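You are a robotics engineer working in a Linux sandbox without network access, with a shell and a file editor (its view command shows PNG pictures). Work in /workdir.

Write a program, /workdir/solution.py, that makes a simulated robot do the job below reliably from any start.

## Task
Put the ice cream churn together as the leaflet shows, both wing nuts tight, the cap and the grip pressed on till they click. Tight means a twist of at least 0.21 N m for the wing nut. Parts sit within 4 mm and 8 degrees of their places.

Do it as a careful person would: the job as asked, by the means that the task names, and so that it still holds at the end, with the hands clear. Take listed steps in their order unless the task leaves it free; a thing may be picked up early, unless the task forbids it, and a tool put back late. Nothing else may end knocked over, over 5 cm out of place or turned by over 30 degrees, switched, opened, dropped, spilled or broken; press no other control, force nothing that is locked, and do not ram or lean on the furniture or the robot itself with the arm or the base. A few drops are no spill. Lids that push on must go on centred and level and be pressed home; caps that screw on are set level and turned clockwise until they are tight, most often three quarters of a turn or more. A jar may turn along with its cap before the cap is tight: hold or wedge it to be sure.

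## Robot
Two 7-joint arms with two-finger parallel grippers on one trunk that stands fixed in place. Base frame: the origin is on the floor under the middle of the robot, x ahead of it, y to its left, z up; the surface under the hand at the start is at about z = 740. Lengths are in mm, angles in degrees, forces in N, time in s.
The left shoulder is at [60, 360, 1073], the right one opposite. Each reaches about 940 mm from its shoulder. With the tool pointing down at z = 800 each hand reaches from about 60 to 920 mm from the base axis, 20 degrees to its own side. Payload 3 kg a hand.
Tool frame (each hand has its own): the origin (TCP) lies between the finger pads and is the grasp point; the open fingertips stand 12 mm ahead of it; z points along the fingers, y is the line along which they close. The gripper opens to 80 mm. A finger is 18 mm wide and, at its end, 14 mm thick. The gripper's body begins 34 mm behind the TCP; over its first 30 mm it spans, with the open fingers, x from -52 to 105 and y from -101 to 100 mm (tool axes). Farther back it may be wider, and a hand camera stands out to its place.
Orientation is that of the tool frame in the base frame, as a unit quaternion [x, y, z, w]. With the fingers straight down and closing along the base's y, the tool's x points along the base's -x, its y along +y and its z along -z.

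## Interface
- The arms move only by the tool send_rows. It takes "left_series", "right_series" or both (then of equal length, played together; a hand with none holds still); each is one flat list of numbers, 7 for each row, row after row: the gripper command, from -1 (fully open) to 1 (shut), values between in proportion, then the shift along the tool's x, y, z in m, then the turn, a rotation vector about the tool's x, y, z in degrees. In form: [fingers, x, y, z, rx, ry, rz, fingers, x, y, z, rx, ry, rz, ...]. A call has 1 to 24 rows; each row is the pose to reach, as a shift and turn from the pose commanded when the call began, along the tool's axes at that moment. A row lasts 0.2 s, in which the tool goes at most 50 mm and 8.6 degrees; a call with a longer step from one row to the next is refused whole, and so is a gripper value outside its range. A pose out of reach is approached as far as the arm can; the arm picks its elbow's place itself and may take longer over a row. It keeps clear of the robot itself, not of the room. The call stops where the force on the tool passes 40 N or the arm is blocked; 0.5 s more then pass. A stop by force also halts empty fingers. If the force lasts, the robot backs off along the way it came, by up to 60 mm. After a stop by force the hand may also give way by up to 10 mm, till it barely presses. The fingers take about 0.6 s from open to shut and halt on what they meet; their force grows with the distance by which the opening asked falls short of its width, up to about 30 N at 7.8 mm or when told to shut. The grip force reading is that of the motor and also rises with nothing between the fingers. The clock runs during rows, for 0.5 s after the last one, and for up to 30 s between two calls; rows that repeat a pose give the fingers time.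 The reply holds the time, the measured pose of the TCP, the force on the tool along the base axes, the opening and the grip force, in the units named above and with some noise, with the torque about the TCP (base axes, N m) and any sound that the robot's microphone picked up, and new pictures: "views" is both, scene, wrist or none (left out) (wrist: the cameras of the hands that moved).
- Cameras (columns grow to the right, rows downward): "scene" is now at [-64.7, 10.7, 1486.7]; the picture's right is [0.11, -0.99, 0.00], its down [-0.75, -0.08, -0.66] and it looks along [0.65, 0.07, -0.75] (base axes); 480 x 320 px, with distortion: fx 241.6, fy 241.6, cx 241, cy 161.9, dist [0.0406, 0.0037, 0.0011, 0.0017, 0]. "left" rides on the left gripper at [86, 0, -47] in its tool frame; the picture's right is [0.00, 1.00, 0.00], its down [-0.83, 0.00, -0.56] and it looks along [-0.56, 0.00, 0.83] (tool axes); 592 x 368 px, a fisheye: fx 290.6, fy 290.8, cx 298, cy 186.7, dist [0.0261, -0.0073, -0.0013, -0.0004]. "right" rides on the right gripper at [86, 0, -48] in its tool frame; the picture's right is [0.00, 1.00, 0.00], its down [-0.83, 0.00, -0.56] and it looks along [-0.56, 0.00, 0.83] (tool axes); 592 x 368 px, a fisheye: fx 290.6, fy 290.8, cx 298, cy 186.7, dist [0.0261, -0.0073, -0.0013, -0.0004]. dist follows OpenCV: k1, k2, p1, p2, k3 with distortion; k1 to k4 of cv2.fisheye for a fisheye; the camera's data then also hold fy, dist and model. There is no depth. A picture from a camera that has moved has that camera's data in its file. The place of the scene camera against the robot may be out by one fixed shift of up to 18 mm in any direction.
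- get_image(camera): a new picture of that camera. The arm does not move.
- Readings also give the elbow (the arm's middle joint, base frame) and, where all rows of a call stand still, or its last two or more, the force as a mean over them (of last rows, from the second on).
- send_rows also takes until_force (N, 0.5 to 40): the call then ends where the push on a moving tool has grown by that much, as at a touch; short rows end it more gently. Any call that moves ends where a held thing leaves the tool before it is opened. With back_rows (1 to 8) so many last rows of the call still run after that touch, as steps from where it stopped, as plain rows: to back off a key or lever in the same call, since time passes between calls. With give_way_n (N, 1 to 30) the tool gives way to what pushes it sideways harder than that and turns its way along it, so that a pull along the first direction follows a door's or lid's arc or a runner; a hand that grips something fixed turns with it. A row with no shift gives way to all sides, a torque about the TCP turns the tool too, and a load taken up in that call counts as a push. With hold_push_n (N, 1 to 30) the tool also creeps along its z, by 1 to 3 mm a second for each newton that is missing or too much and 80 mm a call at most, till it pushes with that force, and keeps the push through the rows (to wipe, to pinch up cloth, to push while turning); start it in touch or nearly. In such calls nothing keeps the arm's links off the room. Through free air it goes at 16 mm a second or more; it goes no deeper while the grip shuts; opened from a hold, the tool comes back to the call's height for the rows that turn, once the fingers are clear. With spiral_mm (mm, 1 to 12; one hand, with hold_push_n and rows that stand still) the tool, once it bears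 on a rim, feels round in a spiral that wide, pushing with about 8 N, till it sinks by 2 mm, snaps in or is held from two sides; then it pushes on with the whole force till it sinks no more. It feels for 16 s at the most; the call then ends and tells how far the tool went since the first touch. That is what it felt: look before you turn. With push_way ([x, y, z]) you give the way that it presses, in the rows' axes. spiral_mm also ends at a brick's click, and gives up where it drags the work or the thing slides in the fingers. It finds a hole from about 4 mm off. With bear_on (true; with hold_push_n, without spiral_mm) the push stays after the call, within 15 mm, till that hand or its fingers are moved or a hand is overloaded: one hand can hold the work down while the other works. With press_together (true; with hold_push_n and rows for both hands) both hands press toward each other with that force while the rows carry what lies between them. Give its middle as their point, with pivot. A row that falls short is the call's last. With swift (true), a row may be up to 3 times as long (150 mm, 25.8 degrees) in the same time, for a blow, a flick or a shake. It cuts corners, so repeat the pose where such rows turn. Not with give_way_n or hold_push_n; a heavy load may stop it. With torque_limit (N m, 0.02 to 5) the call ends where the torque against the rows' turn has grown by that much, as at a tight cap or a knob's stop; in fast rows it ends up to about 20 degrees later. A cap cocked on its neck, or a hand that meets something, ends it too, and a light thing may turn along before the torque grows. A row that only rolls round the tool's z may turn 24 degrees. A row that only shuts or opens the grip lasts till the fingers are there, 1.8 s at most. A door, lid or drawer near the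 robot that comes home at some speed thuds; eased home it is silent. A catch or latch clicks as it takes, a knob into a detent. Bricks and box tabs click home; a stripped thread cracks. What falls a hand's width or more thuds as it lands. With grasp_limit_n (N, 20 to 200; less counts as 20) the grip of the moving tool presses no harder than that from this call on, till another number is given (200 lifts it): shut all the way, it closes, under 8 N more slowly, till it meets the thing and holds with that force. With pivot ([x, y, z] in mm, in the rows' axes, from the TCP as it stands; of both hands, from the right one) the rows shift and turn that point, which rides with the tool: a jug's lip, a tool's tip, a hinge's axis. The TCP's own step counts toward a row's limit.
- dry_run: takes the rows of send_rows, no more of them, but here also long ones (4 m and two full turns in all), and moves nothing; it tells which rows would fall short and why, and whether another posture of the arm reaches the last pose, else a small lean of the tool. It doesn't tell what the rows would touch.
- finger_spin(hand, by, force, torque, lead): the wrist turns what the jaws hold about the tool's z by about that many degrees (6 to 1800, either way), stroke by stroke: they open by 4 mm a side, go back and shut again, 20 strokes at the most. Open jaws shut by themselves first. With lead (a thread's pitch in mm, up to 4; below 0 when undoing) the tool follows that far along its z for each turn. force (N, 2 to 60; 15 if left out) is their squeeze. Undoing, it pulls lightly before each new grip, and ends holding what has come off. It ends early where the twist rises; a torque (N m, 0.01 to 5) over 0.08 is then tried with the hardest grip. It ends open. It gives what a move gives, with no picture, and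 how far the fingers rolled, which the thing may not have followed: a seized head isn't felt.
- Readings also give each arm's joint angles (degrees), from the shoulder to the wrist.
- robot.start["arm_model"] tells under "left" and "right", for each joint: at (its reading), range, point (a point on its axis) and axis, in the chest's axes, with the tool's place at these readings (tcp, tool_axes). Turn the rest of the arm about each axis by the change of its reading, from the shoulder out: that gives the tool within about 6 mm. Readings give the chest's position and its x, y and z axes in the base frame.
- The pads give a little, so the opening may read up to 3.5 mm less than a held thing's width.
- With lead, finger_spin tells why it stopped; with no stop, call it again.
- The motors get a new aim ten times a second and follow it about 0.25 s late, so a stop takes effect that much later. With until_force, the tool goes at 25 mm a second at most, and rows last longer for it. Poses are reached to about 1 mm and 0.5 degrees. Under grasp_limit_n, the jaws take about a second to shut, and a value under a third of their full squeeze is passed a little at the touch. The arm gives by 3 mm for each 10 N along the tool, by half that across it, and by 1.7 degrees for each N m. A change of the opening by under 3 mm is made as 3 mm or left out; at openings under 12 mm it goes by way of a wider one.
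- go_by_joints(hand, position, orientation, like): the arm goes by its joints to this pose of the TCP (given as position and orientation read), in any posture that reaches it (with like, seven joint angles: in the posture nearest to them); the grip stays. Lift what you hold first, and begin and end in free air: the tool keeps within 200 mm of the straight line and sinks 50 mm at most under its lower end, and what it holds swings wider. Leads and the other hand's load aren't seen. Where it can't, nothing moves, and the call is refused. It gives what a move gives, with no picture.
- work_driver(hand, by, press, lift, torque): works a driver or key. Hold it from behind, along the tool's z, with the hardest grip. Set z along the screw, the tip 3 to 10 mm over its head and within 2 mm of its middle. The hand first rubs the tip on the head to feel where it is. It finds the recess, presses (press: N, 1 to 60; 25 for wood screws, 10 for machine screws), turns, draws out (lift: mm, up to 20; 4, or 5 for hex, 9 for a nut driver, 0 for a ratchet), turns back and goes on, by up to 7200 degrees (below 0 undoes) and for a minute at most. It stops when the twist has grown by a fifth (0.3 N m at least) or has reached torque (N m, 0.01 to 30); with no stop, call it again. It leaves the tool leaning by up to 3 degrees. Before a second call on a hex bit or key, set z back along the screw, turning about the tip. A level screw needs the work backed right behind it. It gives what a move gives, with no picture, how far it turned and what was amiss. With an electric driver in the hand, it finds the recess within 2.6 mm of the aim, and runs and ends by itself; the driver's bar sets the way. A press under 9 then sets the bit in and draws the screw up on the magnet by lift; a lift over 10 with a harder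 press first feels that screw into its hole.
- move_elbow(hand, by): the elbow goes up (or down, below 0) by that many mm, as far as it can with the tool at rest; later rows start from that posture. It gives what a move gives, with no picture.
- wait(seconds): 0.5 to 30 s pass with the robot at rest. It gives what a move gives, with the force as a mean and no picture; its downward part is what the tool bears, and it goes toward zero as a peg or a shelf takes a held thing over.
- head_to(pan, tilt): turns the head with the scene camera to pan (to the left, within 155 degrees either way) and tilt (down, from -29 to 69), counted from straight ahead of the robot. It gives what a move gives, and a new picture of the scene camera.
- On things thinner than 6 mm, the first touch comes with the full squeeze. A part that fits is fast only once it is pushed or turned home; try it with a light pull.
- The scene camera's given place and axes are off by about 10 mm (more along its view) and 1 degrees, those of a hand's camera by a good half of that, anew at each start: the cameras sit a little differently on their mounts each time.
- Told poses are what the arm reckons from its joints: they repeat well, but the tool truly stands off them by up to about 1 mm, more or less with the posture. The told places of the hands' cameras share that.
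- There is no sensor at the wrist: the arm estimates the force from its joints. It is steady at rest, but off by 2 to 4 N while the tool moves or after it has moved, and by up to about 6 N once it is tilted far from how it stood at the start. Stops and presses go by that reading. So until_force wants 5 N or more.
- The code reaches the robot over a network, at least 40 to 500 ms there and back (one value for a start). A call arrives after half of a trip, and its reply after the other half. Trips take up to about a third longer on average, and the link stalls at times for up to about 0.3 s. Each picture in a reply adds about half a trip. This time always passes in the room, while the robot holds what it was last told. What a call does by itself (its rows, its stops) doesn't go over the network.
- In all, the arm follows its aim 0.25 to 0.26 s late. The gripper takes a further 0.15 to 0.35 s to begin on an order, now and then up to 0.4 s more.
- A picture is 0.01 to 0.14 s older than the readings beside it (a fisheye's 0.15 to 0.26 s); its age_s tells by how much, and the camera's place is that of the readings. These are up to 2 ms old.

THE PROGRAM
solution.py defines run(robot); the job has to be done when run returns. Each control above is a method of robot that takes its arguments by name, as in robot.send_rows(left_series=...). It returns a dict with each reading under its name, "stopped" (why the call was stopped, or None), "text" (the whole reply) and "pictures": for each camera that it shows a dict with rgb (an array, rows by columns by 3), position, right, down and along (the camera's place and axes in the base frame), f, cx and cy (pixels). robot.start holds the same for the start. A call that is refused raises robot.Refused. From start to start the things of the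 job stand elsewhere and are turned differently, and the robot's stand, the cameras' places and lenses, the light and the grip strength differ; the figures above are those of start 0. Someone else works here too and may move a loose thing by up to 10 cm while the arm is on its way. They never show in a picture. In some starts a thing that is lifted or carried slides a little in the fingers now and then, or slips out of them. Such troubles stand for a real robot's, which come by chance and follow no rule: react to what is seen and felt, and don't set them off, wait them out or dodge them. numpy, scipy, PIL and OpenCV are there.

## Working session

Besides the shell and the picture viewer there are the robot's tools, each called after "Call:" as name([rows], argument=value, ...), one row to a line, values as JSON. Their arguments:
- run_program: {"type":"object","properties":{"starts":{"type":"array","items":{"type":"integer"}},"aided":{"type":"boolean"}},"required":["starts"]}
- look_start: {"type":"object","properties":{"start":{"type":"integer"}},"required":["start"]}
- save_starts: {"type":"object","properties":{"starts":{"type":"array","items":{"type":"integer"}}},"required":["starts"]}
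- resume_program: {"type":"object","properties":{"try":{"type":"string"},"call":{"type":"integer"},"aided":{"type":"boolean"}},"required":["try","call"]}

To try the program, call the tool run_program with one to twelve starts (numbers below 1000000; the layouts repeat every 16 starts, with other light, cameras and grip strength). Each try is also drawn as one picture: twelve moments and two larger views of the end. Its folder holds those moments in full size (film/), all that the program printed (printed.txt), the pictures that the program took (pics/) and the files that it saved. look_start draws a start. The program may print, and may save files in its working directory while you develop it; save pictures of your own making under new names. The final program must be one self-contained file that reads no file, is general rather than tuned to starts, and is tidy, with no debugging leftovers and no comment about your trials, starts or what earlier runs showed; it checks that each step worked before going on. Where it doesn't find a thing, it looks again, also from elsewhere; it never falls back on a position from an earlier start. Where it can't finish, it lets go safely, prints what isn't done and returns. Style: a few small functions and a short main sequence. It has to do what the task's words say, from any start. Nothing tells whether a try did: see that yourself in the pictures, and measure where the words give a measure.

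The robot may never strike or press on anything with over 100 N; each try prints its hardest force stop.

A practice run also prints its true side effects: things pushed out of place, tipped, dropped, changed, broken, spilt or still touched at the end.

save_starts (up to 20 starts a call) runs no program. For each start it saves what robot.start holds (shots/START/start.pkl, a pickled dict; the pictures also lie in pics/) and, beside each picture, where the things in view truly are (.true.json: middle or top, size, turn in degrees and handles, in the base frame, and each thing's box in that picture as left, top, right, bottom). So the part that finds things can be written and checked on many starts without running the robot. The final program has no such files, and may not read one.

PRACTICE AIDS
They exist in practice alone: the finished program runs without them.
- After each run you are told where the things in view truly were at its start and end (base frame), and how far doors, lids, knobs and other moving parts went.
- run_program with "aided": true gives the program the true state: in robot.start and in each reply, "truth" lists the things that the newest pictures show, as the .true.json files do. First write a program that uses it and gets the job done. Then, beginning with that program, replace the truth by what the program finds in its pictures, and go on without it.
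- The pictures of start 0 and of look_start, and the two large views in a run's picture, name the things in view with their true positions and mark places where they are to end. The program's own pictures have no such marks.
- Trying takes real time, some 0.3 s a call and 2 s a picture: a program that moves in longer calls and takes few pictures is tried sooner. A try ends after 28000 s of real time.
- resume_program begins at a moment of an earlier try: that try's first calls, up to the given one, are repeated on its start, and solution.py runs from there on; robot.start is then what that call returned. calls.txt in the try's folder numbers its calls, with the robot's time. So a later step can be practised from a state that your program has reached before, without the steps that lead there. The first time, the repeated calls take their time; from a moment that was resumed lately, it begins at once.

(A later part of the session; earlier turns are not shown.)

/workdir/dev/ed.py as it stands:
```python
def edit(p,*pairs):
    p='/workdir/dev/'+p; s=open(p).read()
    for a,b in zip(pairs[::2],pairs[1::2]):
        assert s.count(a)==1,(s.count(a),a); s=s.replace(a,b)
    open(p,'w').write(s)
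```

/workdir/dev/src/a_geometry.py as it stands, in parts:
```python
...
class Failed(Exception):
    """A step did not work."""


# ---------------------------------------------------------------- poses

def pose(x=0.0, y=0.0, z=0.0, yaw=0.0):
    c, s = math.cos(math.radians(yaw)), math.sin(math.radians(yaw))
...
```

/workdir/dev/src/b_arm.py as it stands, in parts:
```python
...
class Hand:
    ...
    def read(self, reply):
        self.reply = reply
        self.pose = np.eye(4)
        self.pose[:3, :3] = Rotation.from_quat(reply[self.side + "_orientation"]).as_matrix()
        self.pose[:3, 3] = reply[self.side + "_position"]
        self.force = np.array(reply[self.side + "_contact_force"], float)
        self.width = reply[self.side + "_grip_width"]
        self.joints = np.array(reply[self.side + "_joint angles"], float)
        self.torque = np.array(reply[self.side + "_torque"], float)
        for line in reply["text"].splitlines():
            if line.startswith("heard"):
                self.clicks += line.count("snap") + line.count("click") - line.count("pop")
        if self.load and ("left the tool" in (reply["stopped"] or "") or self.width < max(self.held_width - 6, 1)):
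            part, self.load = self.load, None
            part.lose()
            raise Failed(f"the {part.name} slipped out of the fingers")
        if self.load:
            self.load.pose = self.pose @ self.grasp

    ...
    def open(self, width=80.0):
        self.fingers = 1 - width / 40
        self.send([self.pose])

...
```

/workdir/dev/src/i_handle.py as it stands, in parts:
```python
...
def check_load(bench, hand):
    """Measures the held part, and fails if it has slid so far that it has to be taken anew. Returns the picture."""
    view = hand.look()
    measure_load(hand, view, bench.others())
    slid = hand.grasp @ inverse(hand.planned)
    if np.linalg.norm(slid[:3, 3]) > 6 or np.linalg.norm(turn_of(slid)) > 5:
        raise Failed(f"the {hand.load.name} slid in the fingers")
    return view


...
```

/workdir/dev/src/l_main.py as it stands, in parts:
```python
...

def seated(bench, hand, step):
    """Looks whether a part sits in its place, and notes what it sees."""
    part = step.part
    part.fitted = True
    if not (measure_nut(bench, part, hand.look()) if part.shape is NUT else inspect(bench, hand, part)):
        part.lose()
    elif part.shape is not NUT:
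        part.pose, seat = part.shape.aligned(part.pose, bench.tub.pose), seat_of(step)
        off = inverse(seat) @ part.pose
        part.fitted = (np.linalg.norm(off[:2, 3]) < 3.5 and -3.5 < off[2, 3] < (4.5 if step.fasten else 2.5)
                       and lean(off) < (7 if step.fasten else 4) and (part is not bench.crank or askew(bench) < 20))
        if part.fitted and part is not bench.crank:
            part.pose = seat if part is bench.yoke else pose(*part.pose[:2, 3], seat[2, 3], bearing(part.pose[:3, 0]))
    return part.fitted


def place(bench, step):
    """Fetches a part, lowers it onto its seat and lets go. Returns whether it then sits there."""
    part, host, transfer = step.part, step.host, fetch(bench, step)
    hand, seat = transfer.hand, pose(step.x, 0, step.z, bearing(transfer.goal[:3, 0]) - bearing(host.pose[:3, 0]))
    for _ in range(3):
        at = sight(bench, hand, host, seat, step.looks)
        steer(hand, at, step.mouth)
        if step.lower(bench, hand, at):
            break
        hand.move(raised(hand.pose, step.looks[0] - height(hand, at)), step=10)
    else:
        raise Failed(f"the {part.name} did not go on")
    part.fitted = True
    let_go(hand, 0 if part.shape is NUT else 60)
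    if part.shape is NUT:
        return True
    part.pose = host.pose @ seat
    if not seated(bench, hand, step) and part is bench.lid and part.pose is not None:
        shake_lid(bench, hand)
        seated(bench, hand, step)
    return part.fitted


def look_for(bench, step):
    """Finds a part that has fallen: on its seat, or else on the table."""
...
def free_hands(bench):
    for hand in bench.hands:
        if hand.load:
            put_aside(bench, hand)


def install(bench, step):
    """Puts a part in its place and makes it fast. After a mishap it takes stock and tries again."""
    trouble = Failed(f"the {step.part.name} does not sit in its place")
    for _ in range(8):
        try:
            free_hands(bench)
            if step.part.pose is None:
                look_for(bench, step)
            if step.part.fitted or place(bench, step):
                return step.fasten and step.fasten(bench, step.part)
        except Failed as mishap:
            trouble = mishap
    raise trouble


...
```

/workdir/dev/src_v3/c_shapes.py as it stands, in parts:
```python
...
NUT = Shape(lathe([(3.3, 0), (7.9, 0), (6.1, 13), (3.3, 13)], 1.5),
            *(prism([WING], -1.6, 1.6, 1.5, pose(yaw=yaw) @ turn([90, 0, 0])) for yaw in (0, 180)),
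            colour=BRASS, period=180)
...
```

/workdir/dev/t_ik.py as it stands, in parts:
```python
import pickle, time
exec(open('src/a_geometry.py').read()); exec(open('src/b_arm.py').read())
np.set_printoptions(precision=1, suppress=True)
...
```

View /tmp/a.png

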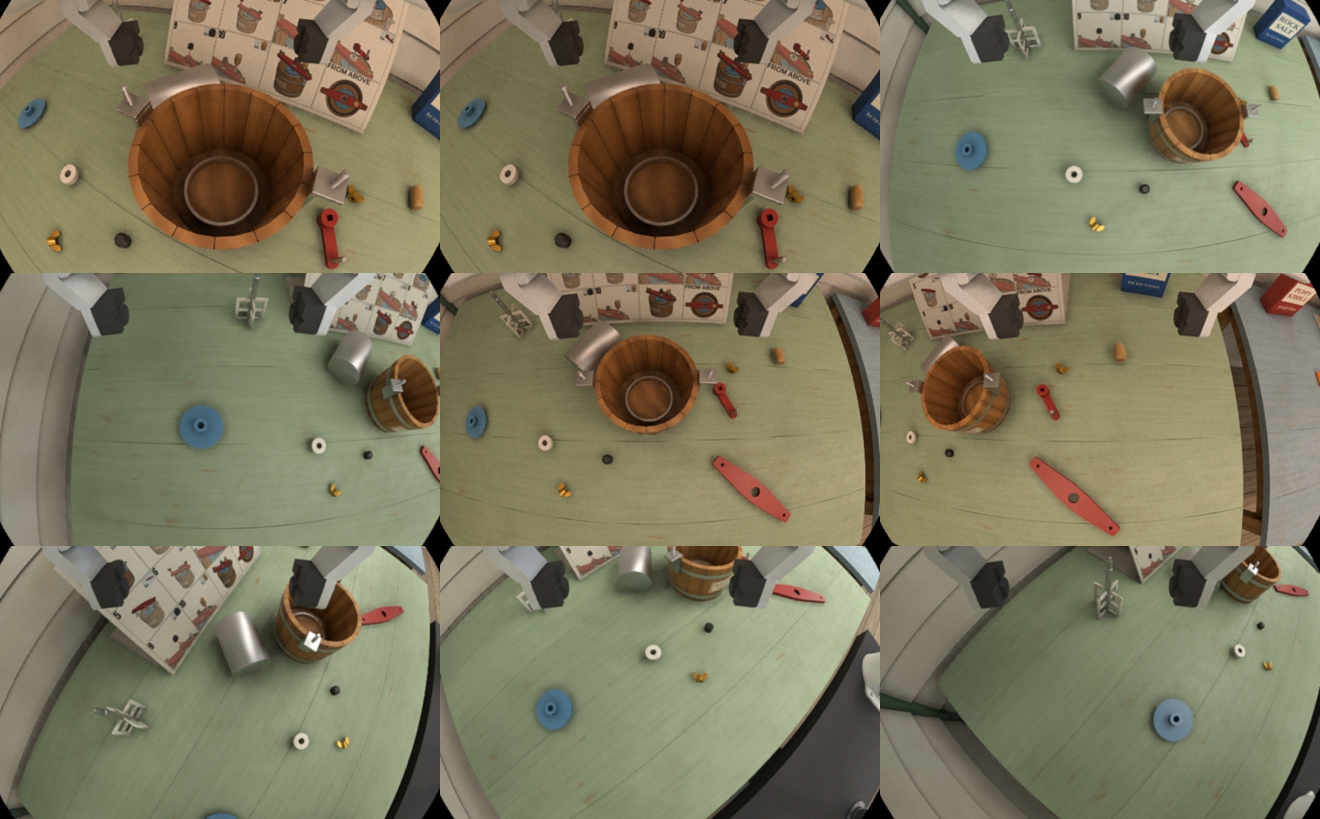

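```bash
cd /workdir/dev; grep -v "measure_load" ../runs/045_start68/log.txt | cut -c1-200 | head; ls ../runs/045_start68/*.pkl | wc -l;  python3 sv.py 440 3 '045_68/0' 2 7 8 9 10; python3 - <<'E'
import glob,pickle,numpy as np,cv2
rows=[]
for f in glob.glob('/workdir/shots/*/start.pkl'):
    s=pickle.load(open(f,'rb'))
    for c in ('left','right'):
        im=s['pictures'][c]['rgb'][120:300,150:450]; rows.append((float(np.median(im.mean(2))),float((im.max(2)>=250).mean()),f.split('/')[3],c))
rows.sort(); print(len(rows),[(int(a),round(b,2),c,d[0]) for a,b,c,d in rows[:4]+rows[-8:]])
E
```

```text
87 #40 v16    > send_rows  right hand out of reach, approached as far as the arm can: row 7 (row 7: the arm is stretched; short by 10.0 mm and 2.0 degrees) F [ 0.9 -2.3  0.2] z 1099.40
24
74 [(66, 0.0, '11', 'l'), (72, 0.0, '8', 'l'), (74, 0.0, '1000', 'l'), (75, 0.0, '1008', 'l'), (157, 0.0, '3', 'r'), (161, 0.0, '0', 'r'), (163, 0.0, '13', 'l'), (165, 0.0, '1009', 'r'), (183, 0.0, '1005', 'r'), (191, 0.0, '13', 'r'), (204, 0.0, '1010', 'r'), (204, 0.29, '1010', 'l')]
```

View /tmp/a.png

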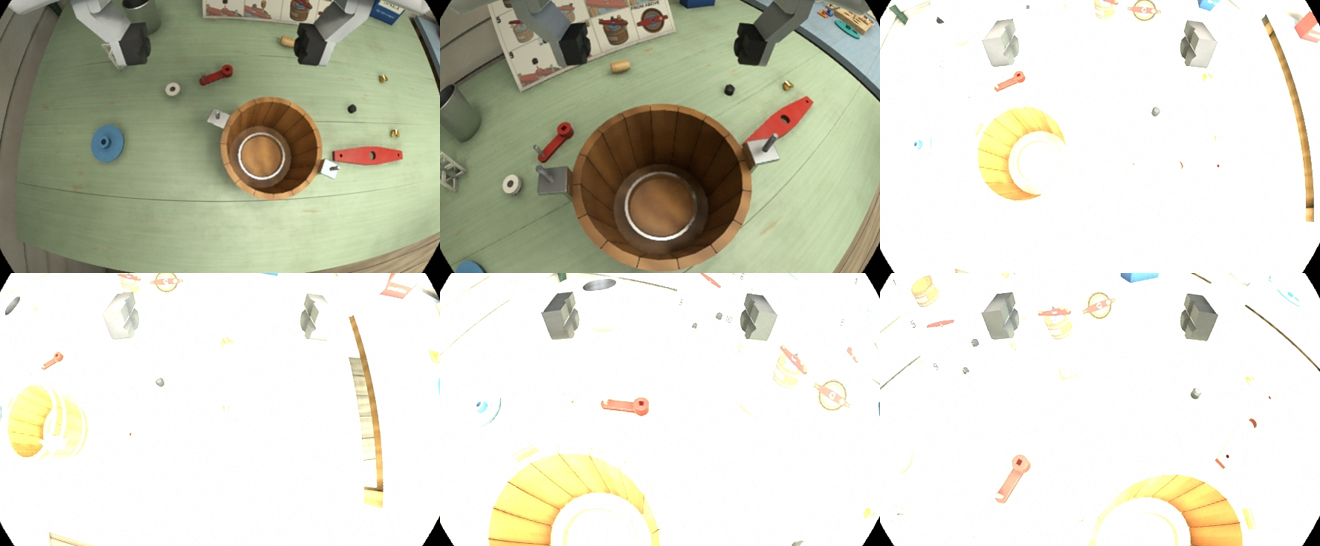

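```bash
cd /workdir/runs/045_start68; ls pics | head; python3 - <<'E'
from PIL import Image
import glob
fs=sorted(glob.glob('pics/00[01]_*.png'))[:4]; print(fs)
S=Image.new('RGB',(1320,280))
for i,f in enumerate(fs[:3]): S.paste(Image.open(f).resize((440,273)),(440*i,0))
S.save('/tmp/a.png')
E
cat pics/000_right.json | head -c 900
```

```text
000_left.json
000_left.png
000_right.json
000_right.png
000_scene.json
000_scene.png
003_left.json
003_left.png
006_left.json
006_left.png
['pics/000_left.png', 'pics/000_right.png', 'pics/000_scene.png']
{"position": [480.8, -284.2, 1159.5], "right": [0.0026, 1.0, -0.0016], "down": [0.8273, -0.0012, 0.5619], "along": [0.5619, -0.0028, -0.8273], "f": 290.6, "cx": 298.0, "cy": 186.7, "fy": 290.8, "dist": [0.0261, -0.0073, -0.0013, -0.0004], "model": "fisheye", "age_s": 0.167}
```

View /tmp/a.png

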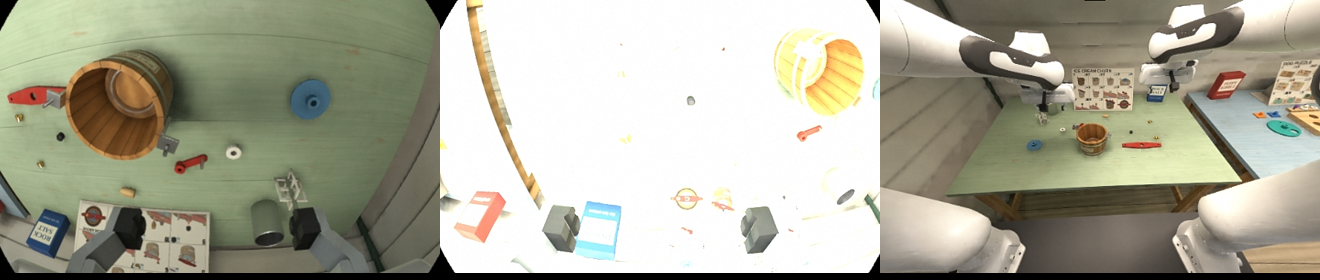

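Call:
save_starts(starts=[68,2000,2001,2002,2003,2004,2005,2006,2007,2008,2009,2010,2011,2012,2013,2014,2015,2016,2017,2018])

```text
shots/68: start.pkl, pics/000_scene.true.json, pics/000_right.true.json, pics/000_left.true.json
shots/2000: start.pkl, pics/000_scene.true.json, pics/000_right.true.json, pics/000_left.true.json
shots/2001: start.pkl, pics/000_scene.true.json, pics/000_right.true.json, pics/000_left.true.json
shots/2002: start.pkl, pics/000_scene.true.json, pics/000_right.true.json, pics/000_left.true.json
shots/2003: start.pkl, pics/000_scene.true.json, pics/000_right.true.json, pics/000_left.true.json
shots/2004: start.pkl, pics/000_scene.true.json, pics/000_right.true.json, pics/000_left.true.json
shots/2005: start.pkl, pics/000_scene.true.json, pics/000_right.true.json, pics/000_left.true.json
shots/2006: start.pkl, pics/000_scene.true.json, pics/000_right.true.json, pics/000_left.true.json
shots/2007: start.pkl, pics/000_scene.true.json, pics/000_right.true.json, pics/000_left.true.json
shots/2008: start.pkl, pics/000_scene.true.json, pics/000_right.true.json, pics/000_left.true.json
shots/2009: start.pkl, pics/000_scene.true.json, pics/000_right.true.json, pics/000_left.true.json
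shots/2010: start.pkl, pics/000_scene.true.json, pics/000_right.true.json, pics/000_left.true.json
shots/2011: start.pkl, pics/000_scene.true.json, pics/000_right.true.json, pics/000_left.true.json
shots/2012: start.pkl, pics/000_scene.true.json, pics/000_right.true.json, pics/000_left.true.json
shots/2013: start.pkl, pics/000_scene.true.json, pics/000_right.true.json, pics/000_left.true.json
shots/2014: start.pkl, pics/000_scene.true.json, pics/000_right.true.json, pics/000_left.true.json
shots/2015: start.pkl, pics/000_scene.true.json, pics/000_right.true.json, pics/000_left.true.json
shots/2016: start.pkl, pics/000_scene.true.json, pics/000_right.true.json, pics/000_left.true.json
shots/2017: start.pkl, pics/000_scene.true.json, pics/000_right.true.json, pics/000_left.true.json
shots/2018: start.pkl, pics/000_scene.true.json, pics/000_right.true.json, pics/000_left.true.json
```

Call:
save_starts(starts=[2019,2020,2021,2022,2023,2024,2025,2026,2027,2028,2029,2030,2031,2032,2033,2034,2035,2036,2037,2038])

```text
shots/2019: start.pkl, pics/000_scene.true.json, pics/000_right.true.json, pics/000_left.true.json
shots/2020: start.pkl, pics/000_scene.true.json, pics/000_right.true.json, pics/000_left.true.json
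shots/2021: start.pkl, pics/000_scene.true.json, pics/000_right.true.json, pics/000_left.true.json
shots/2022: start.pkl, pics/000_scene.true.json, pics/000_right.true.json, pics/000_left.true.json
shots/2023: start.pkl, pics/000_scene.true.json, pics/000_right.true.json, pics/000_left.true.json
shots/2024: start.pkl, pics/000_scene.true.json, pics/000_right.true.json, pics/000_left.true.json
shots/2025: start.pkl, pics/000_scene.true.json, pics/000_right.true.json, pics/000_left.true.json
shots/2026: start.pkl, pics/000_scene.true.json, pics/000_right.true.json, pics/000_left.true.json
shots/2027: start.pkl, pics/000_scene.true.json, pics/000_right.true.json, pics/000_left.true.json
shots/2028: start.pkl, pics/000_scene.true.json, pics/000_right.true.json, pics/000_left.true.json
shots/2029: start.pkl, pics/000_scene.true.json, pics/000_right.true.json, pics/000_left.true.json
shots/2030: start.pkl, pics/000_scene.true.json, pics/000_right.true.json, pics/000_left.true.json
shots/2031: start.pkl, pics/000_scene.true.json, pics/000_right.true.json, pics/000_left.true.json
shots/2032: start.pkl, pics/000_scene.true.json, pics/000_right.true.json, pics/000_left.true.json
shots/2033: start.pkl, pics/000_scene.true.json, pics/000_right.true.json, pics/000_left.true.json
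shots/2034: start.pkl, pics/000_scene.true.json, pics/000_right.true.json, pics/000_left.true.json
shots/2035: start.pkl, pics/000_scene.true.json, pics/000_right.true.json, pics/000_left.true.json
shots/2036: start.pkl, pics/000_scene.true.json, pics/000_right.true.json, pics/000_left.true.json
shots/2037: start.pkl, pics/000_scene.true.json, pics/000_right.true.json, pics/000_left.true.json
shots/2038: start.pkl, pics/000_scene.true.json, pics/000_right.true.json, pics/000_left.true.json
```

Call:
save_starts(starts=[2039,2040,2041,2042,2043,2044,2045,2046,2047,2048,2049,2050,2051,2052,2053,2054,2055,2056,2057,2058])

```text
shots/2039: start.pkl, pics/000_scene.true.json, pics/000_right.true.json, pics/000_left.true.json
shots/2040: start.pkl, pics/000_scene.true.json, pics/000_right.true.json, pics/000_left.true.json
shots/2041: start.pkl, pics/000_scene.true.json, pics/000_right.true.json, pics/000_left.true.json
shots/2042: start.pkl, pics/000_scene.true.json, pics/000_right.true.json, pics/000_left.true.json
shots/2043: start.pkl, pics/000_scene.true.json, pics/000_right.true.json, pics/000_left.true.json
shots/2044: start.pkl, pics/000_scene.true.json, pics/000_right.true.json, pics/000_left.true.json
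shots/2045: start.pkl, pics/000_scene.true.json, pics/000_right.true.json, pics/000_left.true.json
shots/2046: start.pkl, pics/000_scene.true.json, pics/000_right.true.json, pics/000_left.true.json
shots/2047: start.pkl, pics/000_scene.true.json, pics/000_right.true.json, pics/000_left.true.json
shots/2048: start.pkl, pics/000_scene.true.json, pics/000_right.true.json, pics/000_left.true.json
shots/2049: start.pkl, pics/000_scene.true.json, pics/000_right.true.json, pics/000_left.true.json
shots/2050: start.pkl, pics/000_scene.true.json, pics/000_right.true.json, pics/000_left.true.json
shots/2051: start.pkl, pics/000_scene.true.json, pics/000_right.true.json, pics/000_left.true.json
shots/2052: start.pkl, pics/000_scene.true.json, pics/000_right.true.json, pics/000_left.true.json
shots/2053: start.pkl, pics/000_scene.true.json, pics/000_right.true.json, pics/000_left.true.json
shots/2054: start.pkl, pics/000_scene.true.json, pics/000_right.true.json, pics/000_left.true.json
shots/2055: start.pkl, pics/000_scene.true.json, pics/000_right.true.json, pics/000_left.true.json
shots/2056: start.pkl, pics/000_scene.true.json, pics/000_right.true.json, pics/000_left.true.json
shots/2057: start.pkl, pics/000_scene.true.json, pics/000_right.true.json, pics/000_left.true.json
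shots/2058: start.pkl, pics/000_scene.true.json, pics/000_right.true.json, pics/000_left.true.json
```

```bash
cd /workdir; python3 - <<'E'
import glob,pickle,numpy as np,cv2
rows={}
for f in glob.glob('/workdir/shots/*/pics/000_[lr]*t.png')+glob.glob('/workdir/runs/*/pics/000_[lr]*t.png'):
    im=cv2.imread(f)[60:250,150:450]; s=f.split('/')[3].split('start')[-1].split('_')[0]
    if 'runs' in f and not open(f[:f.index('pics')]+'calls.txt').read(): continue
    rows.setdefault((s,f[-8]),(float(np.median(im.mean(2))),float((im.max(2)>=250).mean())))
rows=sorted((v,k) for k,v in rows.items()); print(len(rows),[(int(a),round(b,2),*k) for (a,b),k in rows[:6]+rows[-14:]])
E
```

```text
Traceback (most recent call last):
  File "<stdin>", line 5, in <module>
FileNotFoundError: [Errno 2] No such file or directory: '/workdir/runs/042_start51/calls.txt'
```

```bash
cd /workdir; python3 - <<'E'
import glob,pickle,numpy as np,cv2
rows={}
for f in glob.glob('/workdir/shots/*/pics/000_[lr]*t.png')+glob.glob('/workdir/runs/04*/pics/000_[lr]*t.png')+glob.glob('/workdir/runs/03*/pics/000_[lr]*t.png'):
    im=cv2.imread(f)[60:250,150:450]; s=f.split('/')[3].split('start')[-1].split('_')[0]
    rows.setdefault((s,f[-8]),(float(np.median(im.mean(2))),float((im.max(2)>=250).mean())))
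rows=sorted((v,k) for k,v in rows.items()); print(len(rows),[(int(a),round(b,2),*k) for (a,b),k in rows[:6]+rows[-14:]])
E
```

```text
268 [(64, 0.0, '11', 'l'), (68, 0.0, '72', 'l'), (69, 0.0, '2008', 'l'), (76, 0.0, '63', 'l'), (76, 0.0, '46', 'l'), (77, 0.0, '2001', 'l'), (167, 0.0, '4', 'i'), (168, 0.0, '0', 'i'), (169, 0.0, '2018', 'i'), (170, 0.0, '1009', 'i'), (174, 0.0, '2026', 'i'), (176, 0.0, '2031', 'i'), (178, 0.0, '2003', 'i'), (186, 0.0, '1005', 'i'), (192, 0.0, '2020', 'i'), (193, 0.19, '1010', 'l'), (198, 0.04, '13', 'i'), (205, 0.01, '1010', 'i'), (210, 0.01, '2050', 'i'), (255, 1.0, '68', 'i')]
```

```bash
cd /workdir/dev; python3 - <<'E'
from ed import edit
edit('src/a_geometry.py','''    """A step did not work."""
''','''    """A step did not work."""


class Slipped(Failed):
    """A part slid in the fingers or fell out of them."""
''')
edit('src/b_arm.py','raise Failed(f"the {part.name} slipped out','raise Slipped(f"the {part.name} slipped out')
edit('src/i_handle.py','raise Failed(f"the {hand.load.name} slid in','raise Slipped(f"the {hand.load.name} slid in')
edit('src/l_main.py',
'''    """Fetches a part, lowers it onto its seat and lets go. Returns whether it then sits there."""''',
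'''    """Fetches a part, lowers it onto its seat, lets go and looks whether it sits there."""''',
'''    if part.shape is NUT:
        return True
    part.pose = host.pose @ seat
''','''    if part.shape is NUT:
        return
    part.pose = host.pose @ seat
''',
'''        seated(bench, hand, step)
    return part.fitted
''','''        seated(bench, hand, step)
    if not part.fitted:
        raise Failed(f"the {part.name} does not sit in its place")
''',
'''    trouble = Failed(f"the {step.part.name} does not sit in its place")
    for _ in range(8):
        try:
            free_hands(bench)
            if step.part.pose is None:
                look_for(bench, step)
            if step.part.fitted or place(bench, step):
                return step.fasten and step.fasten(bench, step.part)
        except Failed as mishap:
            trouble = mishap
    raise trouble
''','''    patience = 30
    while True:
        try:
            free_hands(bench)
            if step.part.pose is None:
                look_for(bench, step)
            if not step.part.fitted:
                place(bench, step)
            if step.fasten:
                step.fasten(bench, step.part)
            return
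        except Failed as mishap:
            patience -= 1 if isinstance(mishap, Slipped) else 5
            if patience <= 0:
                raise
''')
E
./mk.sh
```

```text
(no output)
```

Call:
run_program(starts=[89,1010,2050,2020,1005,2008,74,75,76,77,78,79])

```text
start 89: the program ran to its end; ended at 1330 s after 697 calls; force stops 0; side effects: none; picture: runs/050_start89/film.png
truly, at the start (base frame, mm): churn tub middle [650.0, 118.0, 822.0], turned 174.0 degrees; cream can middle [802.0, 343.0, 792.0], turned 148.0 degrees; churn dasher middle [749.0, 546.0, 824.0], turned 98.0 degrees; can lid middle [493.0, 422.0, 752.0], turned 53.0 degrees; churn yoke middle [457.0, -1.0, 746.0], turned 109.0 degrees; bearing bush middle [849.0, 134.0, 750.0], turned -8.0 degrees; churn crank middle [699.0, -128.0, 759.0], turned -20.0 degrees; wing nut middle [747.0, -40.0, 746.0], turned 147.0 degrees; wing nut middle [840.0, 0.0, 746.0], turned 84.0 degrees; shaft cap middle [776.0, -223.0, 748.0], turned -24.0 degrees; crank grip middle [604.0, -215.0, 752.0], turned -100.0 degrees
truly, at the end (base frame, mm): churn tub middle [597.0, 114.0, 822.0], turned 145.0 degrees; cream can middle [598.0, 114.0, 806.0], turned 84.0 degrees; can lid middle [598.0, 114.0, 865.0], turned -10.0 degrees; churn yoke middle [597.0, 115.0, 886.0], turned 145.0 degrees; bearing bush middle [597.0, 115.0, 890.0], turned -100.0 degrees; churn crank middle [575.0, 130.0, 918.0], turned 146.0 degrees; wing nut middle [675.0, 60.0, 902.0], turned -176.0 degrees; wing nut middle [519.0, 169.0, 902.0], turned -84.0 degrees; shaft cap middle [598.0, 114.0, 927.0], turned 1.0 degrees; crank grip middle [549.0, 147.0, 927.0], turned 147.0 degrees

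start 1010: the program ran to its end; ended at 191 s after 76 calls; force stops 0; side effects: none; picture: runs/050_start1010/film.png
truly, at the start (base frame, mm): churn tub middle [521.0, 21.0, 822.0], turned -177.0 degrees; cream can middle [735.0, 110.0, 792.0], turned 38.0 degrees; churn dasher middle [760.0, 243.0, 824.0], turned -149.0 degrees; can lid middle [558.0, 226.0, 752.0], turned 131.0 degrees; churn yoke middle [650.0, -248.0, 746.0], turned -85.0 degrees; bearing bush middle [730.0, 350.0, 750.0], turned 133.0 degrees; churn crank middle [772.0, -141.0, 759.0], turned -21.0 degrees; wing nut middle [470.0, -187.0, 746.0], turned -46.0 degrees; wing nut middle [731.0, -209.0, 746.0], turned -126.0 degrees; shaft cap middle [763.0, -29.0, 748.0], turned -14.0 degrees; crank grip middle [579.0, -239.0, 752.0], turned 157.0 degrees
truly, at the end (base frame, mm): churn tub middle [521.0, 21.0, 822.0], turned -177.0 degrees; cream can middle [735.0, 110.0, 792.0], turned 38.0 degrees; churn dasher middle [760.0, 243.0, 824.0], turned -149.0 degrees; can lid middle [558.0, 226.0, 752.0], turned 131.0 degrees; churn yoke middle [650.0, -248.0, 746.0], turned -85.0 degrees; bearing bush middle [730.0, 350.0, 750.0], turned 133.0 degrees; churn crank middle [772.0, -141.0, 759.0], turned -21.0 degrees; wing nut middle [470.0, -187.0, 746.0], turned -46.0 degrees; wing nut middle [731.0, -209.0, 746.0], turned -126.0 degrees; shaft cap middle [763.0, -29.0, 748.0], turned -14.0 degrees; crank grip middle [579.0, -239.0, 752.0], turned 157.0 degrees
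Stopped: the bush was not found. Not done: can, dasher, lid, yoke, wing nut, wing nut, bush, crank, cap, grip

start 2050: the program ran to its end; ended at 1159 s after 583 calls; force stops 0; side effects: none; picture: runs/050_start2050/film.png
truly, at the start (base frame, mm): churn tub middle [521.0, 21.0, 822.0], turned -177.0 degrees; cream can middle [735.0, 110.0, 792.0], turned 38.0 degrees; churn dasher middle [760.0, 243.0, 824.0], turned -149.0 degrees; can lid middle [558.0, 226.0, 752.0], turned 131.0 degrees; churn yoke middle [650.0, -248.0, 746.0], turned -85.0 degrees; bearing bush middle [730.0, 350.0, 750.0], turned 133.0 degrees; churn crank middle [772.0, -141.0, 759.0], turned -21.0 degrees; wing nut middle [470.0, -187.0, 746.0], turned -46.0 degrees; wing nut middle [731.0, -209.0, 746.0], turned -126.0 degrees; shaft cap middle [763.0, -29.0, 748.0], turned -14.0 degrees; crank grip middle [579.0, -239.0, 752.0], turned 157.0 degrees
truly, at the end (base frame, mm): churn tub middle [521.0, 21.0, 822.0], turned -177.0 degrees; cream can middle [521.0, 22.0, 806.0], turned 24.0 degrees; churn dasher middle [719.0, 141.0, 824.0], turned 62.0 degrees; can lid middle [558.0, 226.0, 752.0], turned 131.0 degrees; churn yoke middle [650.0, -248.0, 746.0], turned -85.0 degrees; bearing bush middle [730.0, 350.0, 750.0], turned 133.0 degrees; churn crank middle [772.0, -141.0, 759.0], turned -21.0 degrees; wing nut middle [470.0, -187.0, 746.0], turned -46.0 degrees; wing nut middle [731.0, -209.0, 746.0], turned -126.0 degrees; shaft cap middle [763.0, -29.0, 748.0], turned -14.0 degrees; crank grip middle [579.0, -239.0, 752.0], turned 157.0 degrees
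Stopped: the dasher did not go on. Not done: dasher, lid, yoke, wing nut, wing nut, bush, crank, cap, grip

start 2020: the program ran to its end; ended at 1442 s after 736 calls; force stops 0; side effects: none; picture: runs/050_start2020/film.png
truly, at the start (base frame, mm): churn tub middle [560.0, 18.0, 822.0], turned -115.0 degrees; cream can middle [923.0, 301.0, 792.0], turned 103.0 degrees; churn dasher middle [805.0, 345.0, 824.0], turned 84.0 degrees; can lid middle [587.0, 355.0, 752.0], turned -158.0 degrees; churn yoke middle [554.0, -264.0, 746.0], turned 88.0 degrees; bearing bush middle [708.0, 205.0, 750.0], turned 32.0 degrees; churn crank middle [746.0, 110.0, 759.0], turned 113.0 degrees; wing nut middle [771.0, -367.0, 746.0], turned -66.0 degrees; wing nut middle [609.0, -365.0, 746.0], turned -89.0 degrees; shaft cap middle [672.0, -223.0, 748.0], turned -47.0 degrees; crank grip middle [849.0, -73.0, 752.0], turned -108.0 degrees
truly, at the end (base frame, mm): churn tub middle [585.0, 13.0, 822.0], turned -113.0 degrees; cream can middle [585.0, 14.0, 806.0], turned -167.0 degrees; churn dasher middle [585.0, 15.0, 842.0], turned 68.0 degrees; can lid middle [585.0, 14.0, 865.0], turned 148.0 degrees; churn yoke middle [584.0, 14.0, 886.0], turned 67.0 degrees; bearing bush middle [585.0, 14.0, 890.0], turned 8.0 degrees; churn crank middle [574.0, -12.0, 918.0], turned -112.0 degrees; wing nut middle [549.0, -74.0, 902.0], turned -142.0 degrees; wing nut middle [622.0, 101.0, 902.0], turned -45.0 degrees; shaft cap middle [585.0, 15.0, 927.0], turned -15.0 degrees; crank grip middle [563.0, -40.0, 927.0], turned -35.0 degrees

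start 1005: the program ran to its end; ended at 1688 s after 825 calls; force stops 0; side effects: none; picture: runs/050_start1005/film.png
truly, at the start (base frame, mm): churn tub middle [456.0, -152.0, 822.0], turned -99.0 degrees; cream can middle [630.0, -49.0, 792.0], turned -176.0 degrees; churn dasher middle [700.0, 299.0, 824.0], turned -126.0 degrees; can lid middle [456.0, 299.0, 752.0], turned 108.0 degrees; churn yoke middle [482.0, -420.0, 746.0], turned 176.0 degrees; bearing bush middle [431.0, 108.0, 750.0], turned 36.0 degrees; churn crank middle [737.0, -330.0, 759.0], turned 100.0 degrees; wing nut middle [753.0, 19.0, 746.0], turned -146.0 degrees; wing nut middle [556.0, -347.0, 746.0], turned -97.0 degrees; shaft cap middle [617.0, -247.0, 748.0], turned -72.0 degrees; crank grip middle [703.0, -461.0, 752.0], turned 161.0 degrees
truly, at the end (base frame, mm): churn tub middle [464.0, -146.0, 822.0], turned -143.0 degrees; cream can middle [465.0, -146.0, 806.0], turned 138.0 degrees; can lid middle [465.0, -146.0, 865.0], turned 25.0 degrees; churn yoke middle [464.0, -147.0, 886.0], turned -143.0 degrees; bearing bush middle [464.0, -147.0, 890.0], turned 13.0 degrees; churn crank middle [442.0, -164.0, 918.0], turned -142.0 degrees; wing nut middle [388.0, -203.0, 902.0], turned 139.0 degrees; wing nut middle [540.0, -89.0, 902.0], turned 102.0 degrees; shaft cap middle [465.0, -146.0, 927.0], turned -40.0 degrees; crank grip middle [418.0, -183.0, 927.0], turned -166.0 degrees

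start 2008: the program ran to its end; ended at 1192 s after 631 calls; force stops 1, the hardest at 40 N; side effects: none; picture: runs/050_start2008/film.png
truly, at the start (base frame, mm): churn tub middle [620.0, 97.0, 822.0], turned -21.0 degrees; cream can middle [583.0, 334.0, 792.0], turned 68.0 degrees; churn dasher middle [361.0, 236.0, 824.0], turned -21.0 degrees; can lid middle [789.0, 432.0, 752.0], turned -140.0 degrees; churn yoke middle [495.0, -103.0, 746.0], turned -164.0 degrees; bearing bush middle [385.0, 332.0, 750.0], turned -90.0 degrees; churn crank middle [554.0, -232.0, 759.0], turned 72.0 degrees; wing nut middle [445.0, 205.0, 746.0], turned 139.0 degrees; wing nut middle [664.0, -118.0, 746.0], turned -98.0 degrees; shaft cap middle [854.0, -246.0, 748.0], turned -28.0 degrees; crank grip middle [654.0, -180.0, 752.0], turned 36.0 degrees; leaflet middle [890.0, 114.0, 873.0], turned -85.0 degrees; rock salt packet middle [950.0, -370.0, 825.0], turned -99.0 degrees
truly, at the end (base frame, mm): churn tub middle [618.0, 91.0, 822.0], turned -21.0 degrees; cream can middle [617.0, 90.0, 806.0], turned 39.0 degrees; can lid middle [617.0, 90.0, 865.0], turned -159.0 degrees; churn yoke middle [618.0, 91.0, 886.0], turned 159.0 degrees; bearing bush middle [618.0, 90.0, 890.0], turned -108.0 degrees; churn crank middle [645.0, 80.0, 918.0], turned -20.0 degrees; wing nut middle [706.0, 57.0, 902.0], turned -153.0 degrees; wing nut middle [529.0, 125.0, 902.0], turned -9.0 degrees; shaft cap middle [618.0, 90.0, 928.0], turned 13.0 degrees; crank grip middle [673.0, 69.0, 926.0], turned -136.0 degrees

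start 74: the program ran to its end; ended at 1349 s after 693 calls; force stops 0; side effects: none; picture: runs/050_start74/film.png
truly, at the start (base frame, mm): churn tub middle [619.0, 112.0, 822.0], turned -81.0 degrees; cream can middle [779.0, 7.0, 792.0], turned 100.0 degrees; churn dasher middle [770.0, 345.0, 824.0], turned 71.0 degrees; can lid middle [457.0, 265.0, 752.0], turned 85.0 degrees; churn yoke middle [456.0, -109.0, 746.0], turned 95.0 degrees; bearing bush middle [800.0, 169.0, 750.0], turned 42.0 degrees; churn crank middle [463.0, 69.0, 759.0], turned -7.0 degrees; wing nut middle [671.0, -199.0, 746.0], turned 69.0 degrees; wing nut middle [558.0, -84.0, 746.0], turned -94.0 degrees; shaft cap middle [747.0, 145.0, 748.0], turned 47.0 degrees; crank grip middle [810.0, -158.0, 752.0], turned 119.0 degrees; leaflet middle [945.0, 103.0, 873.0], turned -91.0 degrees
truly, at the end (base frame, mm): churn tub middle [632.0, 101.0, 822.0], turned -91.0 degrees; cream can middle [633.0, 100.0, 806.0], turned 99.0 degrees; can lid middle [633.0, 100.0, 865.0], turned 51.0 degrees; churn yoke middle [632.0, 100.0, 886.0], turned 89.0 degrees; bearing bush middle [632.0, 100.0, 890.0], turned 42.0 degrees; churn crank middle [633.0, 71.0, 918.0], turned -90.0 degrees; wing nut middle [631.0, 6.0, 902.0], turned -84.0 degrees; wing nut middle [633.0, 196.0, 902.0], turned 172.0 degrees; shaft cap middle [633.0, 100.0, 927.0], turned 47.0 degrees; crank grip middle [634.0, 41.0, 926.0], turned -23.0 degrees

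start 75: the program ran to its end; ended at 1224 s after 623 calls; force stops 0; side effects: none; picture: runs/050_start75/film.png
truly, at the start (base frame, mm): churn tub middle [500.0, 122.0, 822.0], turned -4.0 degrees; cream can middle [585.0, 359.0, 792.0], turned -135.0 degrees; churn dasher middle [426.0, 281.0, 824.0], turned 160.0 degrees; can lid middle [419.0, 423.0, 752.0], turned -153.0 degrees; churn yoke middle [454.0, -241.0, 746.0], turned -142.0 degrees; bearing bush middle [513.0, -13.0, 750.0], turned -162.0 degrees; churn crank middle [672.0, -113.0, 759.0], turned 71.0 degrees; wing nut middle [604.0, -287.0, 746.0], turned 78.0 degrees; wing nut middle [680.0, 106.0, 746.0], turned 53.0 degrees; shaft cap middle [695.0, -41.0, 748.0], turned 49.0 degrees; crank grip middle [595.0, -97.0, 752.0], turned 167.0 degrees
truly, at the end (base frame, mm): churn tub middle [500.0, 124.0, 822.0], turned -7.0 degrees; cream can middle [500.0, 124.0, 806.0], turned -177.0 degrees; can lid middle [500.0, 124.0, 865.0], turned 140.0 degrees; churn yoke middle [500.0, 124.0, 886.0], turned -7.0 degrees; bearing bush middle [500.0, 125.0, 890.0], turned 141.0 degrees; churn crank middle [528.0, 122.0, 918.0], turned -6.0 degrees; wing nut middle [406.0, 135.0, 902.0], turned -31.0 degrees; wing nut middle [595.0, 113.0, 902.0], turned 123.0 degrees; shaft cap middle [500.0, 125.0, 927.0], turned 73.0 degrees; crank grip middle [558.0, 119.0, 927.0], turned 53.0 degrees

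start 76: the program ran to its end; ended at 1252 s after 633 calls; force stops 0; side effects: none; picture: runs/050_start76/film.png
truly, at the start (base frame, mm): churn tub middle [671.0, 53.0, 822.0], turned -92.0 degrees; cream can middle [718.0, 271.0, 792.0], turned -116.0 degrees; churn dasher middle [714.0, 408.0, 824.0], turned 169.0 degrees; can lid middle [472.0, 338.0, 752.0], turned 79.0 degrees; churn yoke middle [817.0, -258.0, 746.0], turned -147.0 degrees; bearing bush middle [573.0, 245.0, 750.0], turned 95.0 degrees; churn crank middle [451.0, -120.0, 759.0], turned -13.0 degrees; wing nut middle [421.0, -49.0, 746.0], turned 9.0 degrees; wing nut middle [711.0, -107.0, 746.0], turned -39.0 degrees; shaft cap middle [594.0, -322.0, 748.0], turned -60.0 degrees; crank grip middle [545.0, -129.0, 752.0], turned 8.0 degrees; leaflet middle [917.0, 75.0, 873.0], turned -90.0 degrees
truly, at the end (base frame, mm): churn tub middle [679.0, 40.0, 822.0], turned -91.0 degrees; cream can middle [679.0, 39.0, 806.0], turned -122.0 degrees; can lid middle [679.0, 39.0, 865.0], turned 76.0 degrees; churn yoke middle [679.0, 39.0, 886.0], turned -91.0 degrees; bearing bush middle [679.0, 40.0, 890.0], turned 37.0 degrees; churn crank middle [679.0, 11.0, 918.0], turned -91.0 degrees; wing nut middle [680.0, 135.0, 902.0], turned 164.0 degrees; wing nut middle [677.0, -55.0, 902.0], turned -149.0 degrees; shaft cap middle [679.0, 40.0, 927.0], turned -1.0 degrees; crank grip middle [678.0, -19.0, 927.0], turned -123.0 degrees

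start 77: the program ran to its end; ended at 1370 s after 679 calls; force stops 0; side effects: none; picture: runs/050_start77/film.png
truly, at the start (base frame, mm): churn tub middle [456.0, -152.0, 822.0], turned -99.0 degrees; cream can middle [630.0, -49.0, 792.0], turned -176.0 degrees; churn dasher middle [700.0, 299.0, 824.0], turned -126.0 degrees; can lid middle [456.0, 299.0, 752.0], turned 108.0 degrees; churn yoke middle [482.0, -420.0, 746.0], turned 176.0 degrees; bearing bush middle [431.0, 108.0, 750.0], turned 36.0 degrees; churn crank middle [737.0, -330.0, 759.0], turned 100.0 degrees; wing nut middle [753.0, 19.0, 746.0], turned -146.0 degrees; wing nut middle [556.0, -347.0, 746.0], turned -97.0 degrees; shaft cap middle [617.0, -247.0, 748.0], turned -72.0 degrees; crank grip middle [703.0, -461.0, 752.0], turned 161.0 degrees
truly, at the end (base frame, mm): churn tub middle [452.0, -143.0, 822.0], turned -103.0 degrees; cream can middle [453.0, -142.0, 806.0], turned 140.0 degrees; can lid middle [453.0, -143.0, 865.0], turned 64.0 degrees; churn yoke middle [452.0, -144.0, 886.0], turned -103.0 degrees; bearing bush middle [452.0, -144.0, 890.0], turned 16.0 degrees; churn crank middle [447.0, -171.0, 919.0], turned -102.0 degrees; wing nut middle [430.0, -236.0, 902.0], turned -8.0 degrees; wing nut middle [473.0, -51.0, 902.0], turned 115.0 degrees; shaft cap middle [453.0, -143.0, 927.0], turned -55.0 degrees; crank grip middle [440.0, -200.0, 927.0], turned 139.0 degrees

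start 78: the program ran to its end; ended at 1417 s after 687 calls; force stops 0; side effects: none; picture: runs/050_start78/film.png
truly, at the start (base frame, mm): churn tub middle [441.0, 109.0, 822.0], turned -167.0 degrees; cream can middle [645.0, 164.0, 792.0], turned -133.0 degrees; churn dasher middle [677.0, 379.0, 824.0], turned 95.0 degrees; can lid middle [552.0, 323.0, 752.0], turned 11.0 degrees; churn yoke middle [620.0, -377.0, 746.0], turned -4.0 degrees; bearing bush middle [655.0, 273.0, 750.0], turned -118.0 degrees; churn crank middle [621.0, -230.0, 759.0], turned -40.0 degrees; wing nut middle [597.0, -80.0, 746.0], turned -166.0 degrees; wing nut middle [764.0, 144.0, 746.0], turned -139.0 degrees; shaft cap middle [690.0, -134.0, 748.0], turned 171.0 degrees; crank grip middle [520.0, -207.0, 752.0], turned 158.0 degrees
truly, at the end (base frame, mm): churn tub middle [443.0, 116.0, 822.0], turned -168.0 degrees; cream can middle [444.0, 117.0, 806.0], turned 173.0 degrees; can lid middle [444.0, 117.0, 865.0], turned -35.0 degrees; churn yoke middle [443.0, 117.0, 886.0], turned 12.0 degrees; bearing bush middle [443.0, 117.0, 890.0], turned -171.0 degrees; churn crank middle [416.0, 110.0, 918.0], turned -167.0 degrees; wing nut middle [350.0, 97.0, 902.0], turned -45.0 degrees; wing nut middle [536.0, 135.0, 902.0], turned -39.0 degrees; shaft cap middle [444.0, 117.0, 927.0], turned -148.0 degrees; crank grip middle [387.0, 104.0, 927.0], turned 70.0 degrees

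start 79: the program ran to its end; ended at 1509 s after 725 calls; force stops 0; side effects: none; picture: runs/050_start79/film.png
truly, at the start (base frame, mm): churn tub middle [621.0, 193.0, 822.0], turned -5.0 degrees; cream can middle [842.0, 359.0, 792.0], turned 92.0 degrees; churn dasher middle [877.0, 497.0, 824.0], turned 132.0 degrees; can lid middle [547.0, 382.0, 752.0], turned -169.0 degrees; churn yoke middle [436.0, 5.0, 746.0], turned -83.0 degrees; bearing bush middle [727.0, 321.0, 750.0], turned 165.0 degrees; churn crank middle [717.0, -146.0, 759.0], turned 130.0 degrees; wing nut middle [678.0, -254.0, 746.0], turned 133.0 degrees; wing nut middle [681.0, 25.0, 746.0], turned 40.0 degrees; shaft cap middle [586.0, 11.0, 748.0], turned 149.0 degrees; crank grip middle [682.0, -48.0, 752.0], turned 172.0 degrees; leaflet middle [930.0, 57.0, 873.0], turned -102.0 degrees
truly, at the end (base frame, mm): churn tub middle [619.0, 186.0, 822.0], turned -7.0 degrees; cream can middle [618.0, 186.0, 806.0], turned 33.0 degrees; can lid middle [618.0, 186.0, 865.0], turned 152.0 degrees; churn yoke middle [619.0, 186.0, 886.0], turned -7.0 degrees; bearing bush middle [618.0, 186.0, 890.0], turned -169.0 degrees; churn crank middle [647.0, 182.0, 918.0], turned -7.0 degrees; wing nut middle [525.0, 197.0, 902.0], turned 26.0 degrees; wing nut middle [714.0, 175.0, 902.0], turned 22.0 degrees; shaft cap middle [619.0, 186.0, 928.0], turned 170.0 degrees; crank grip middle [677.0, 179.0, 926.0], turned -12.0 degrees
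```

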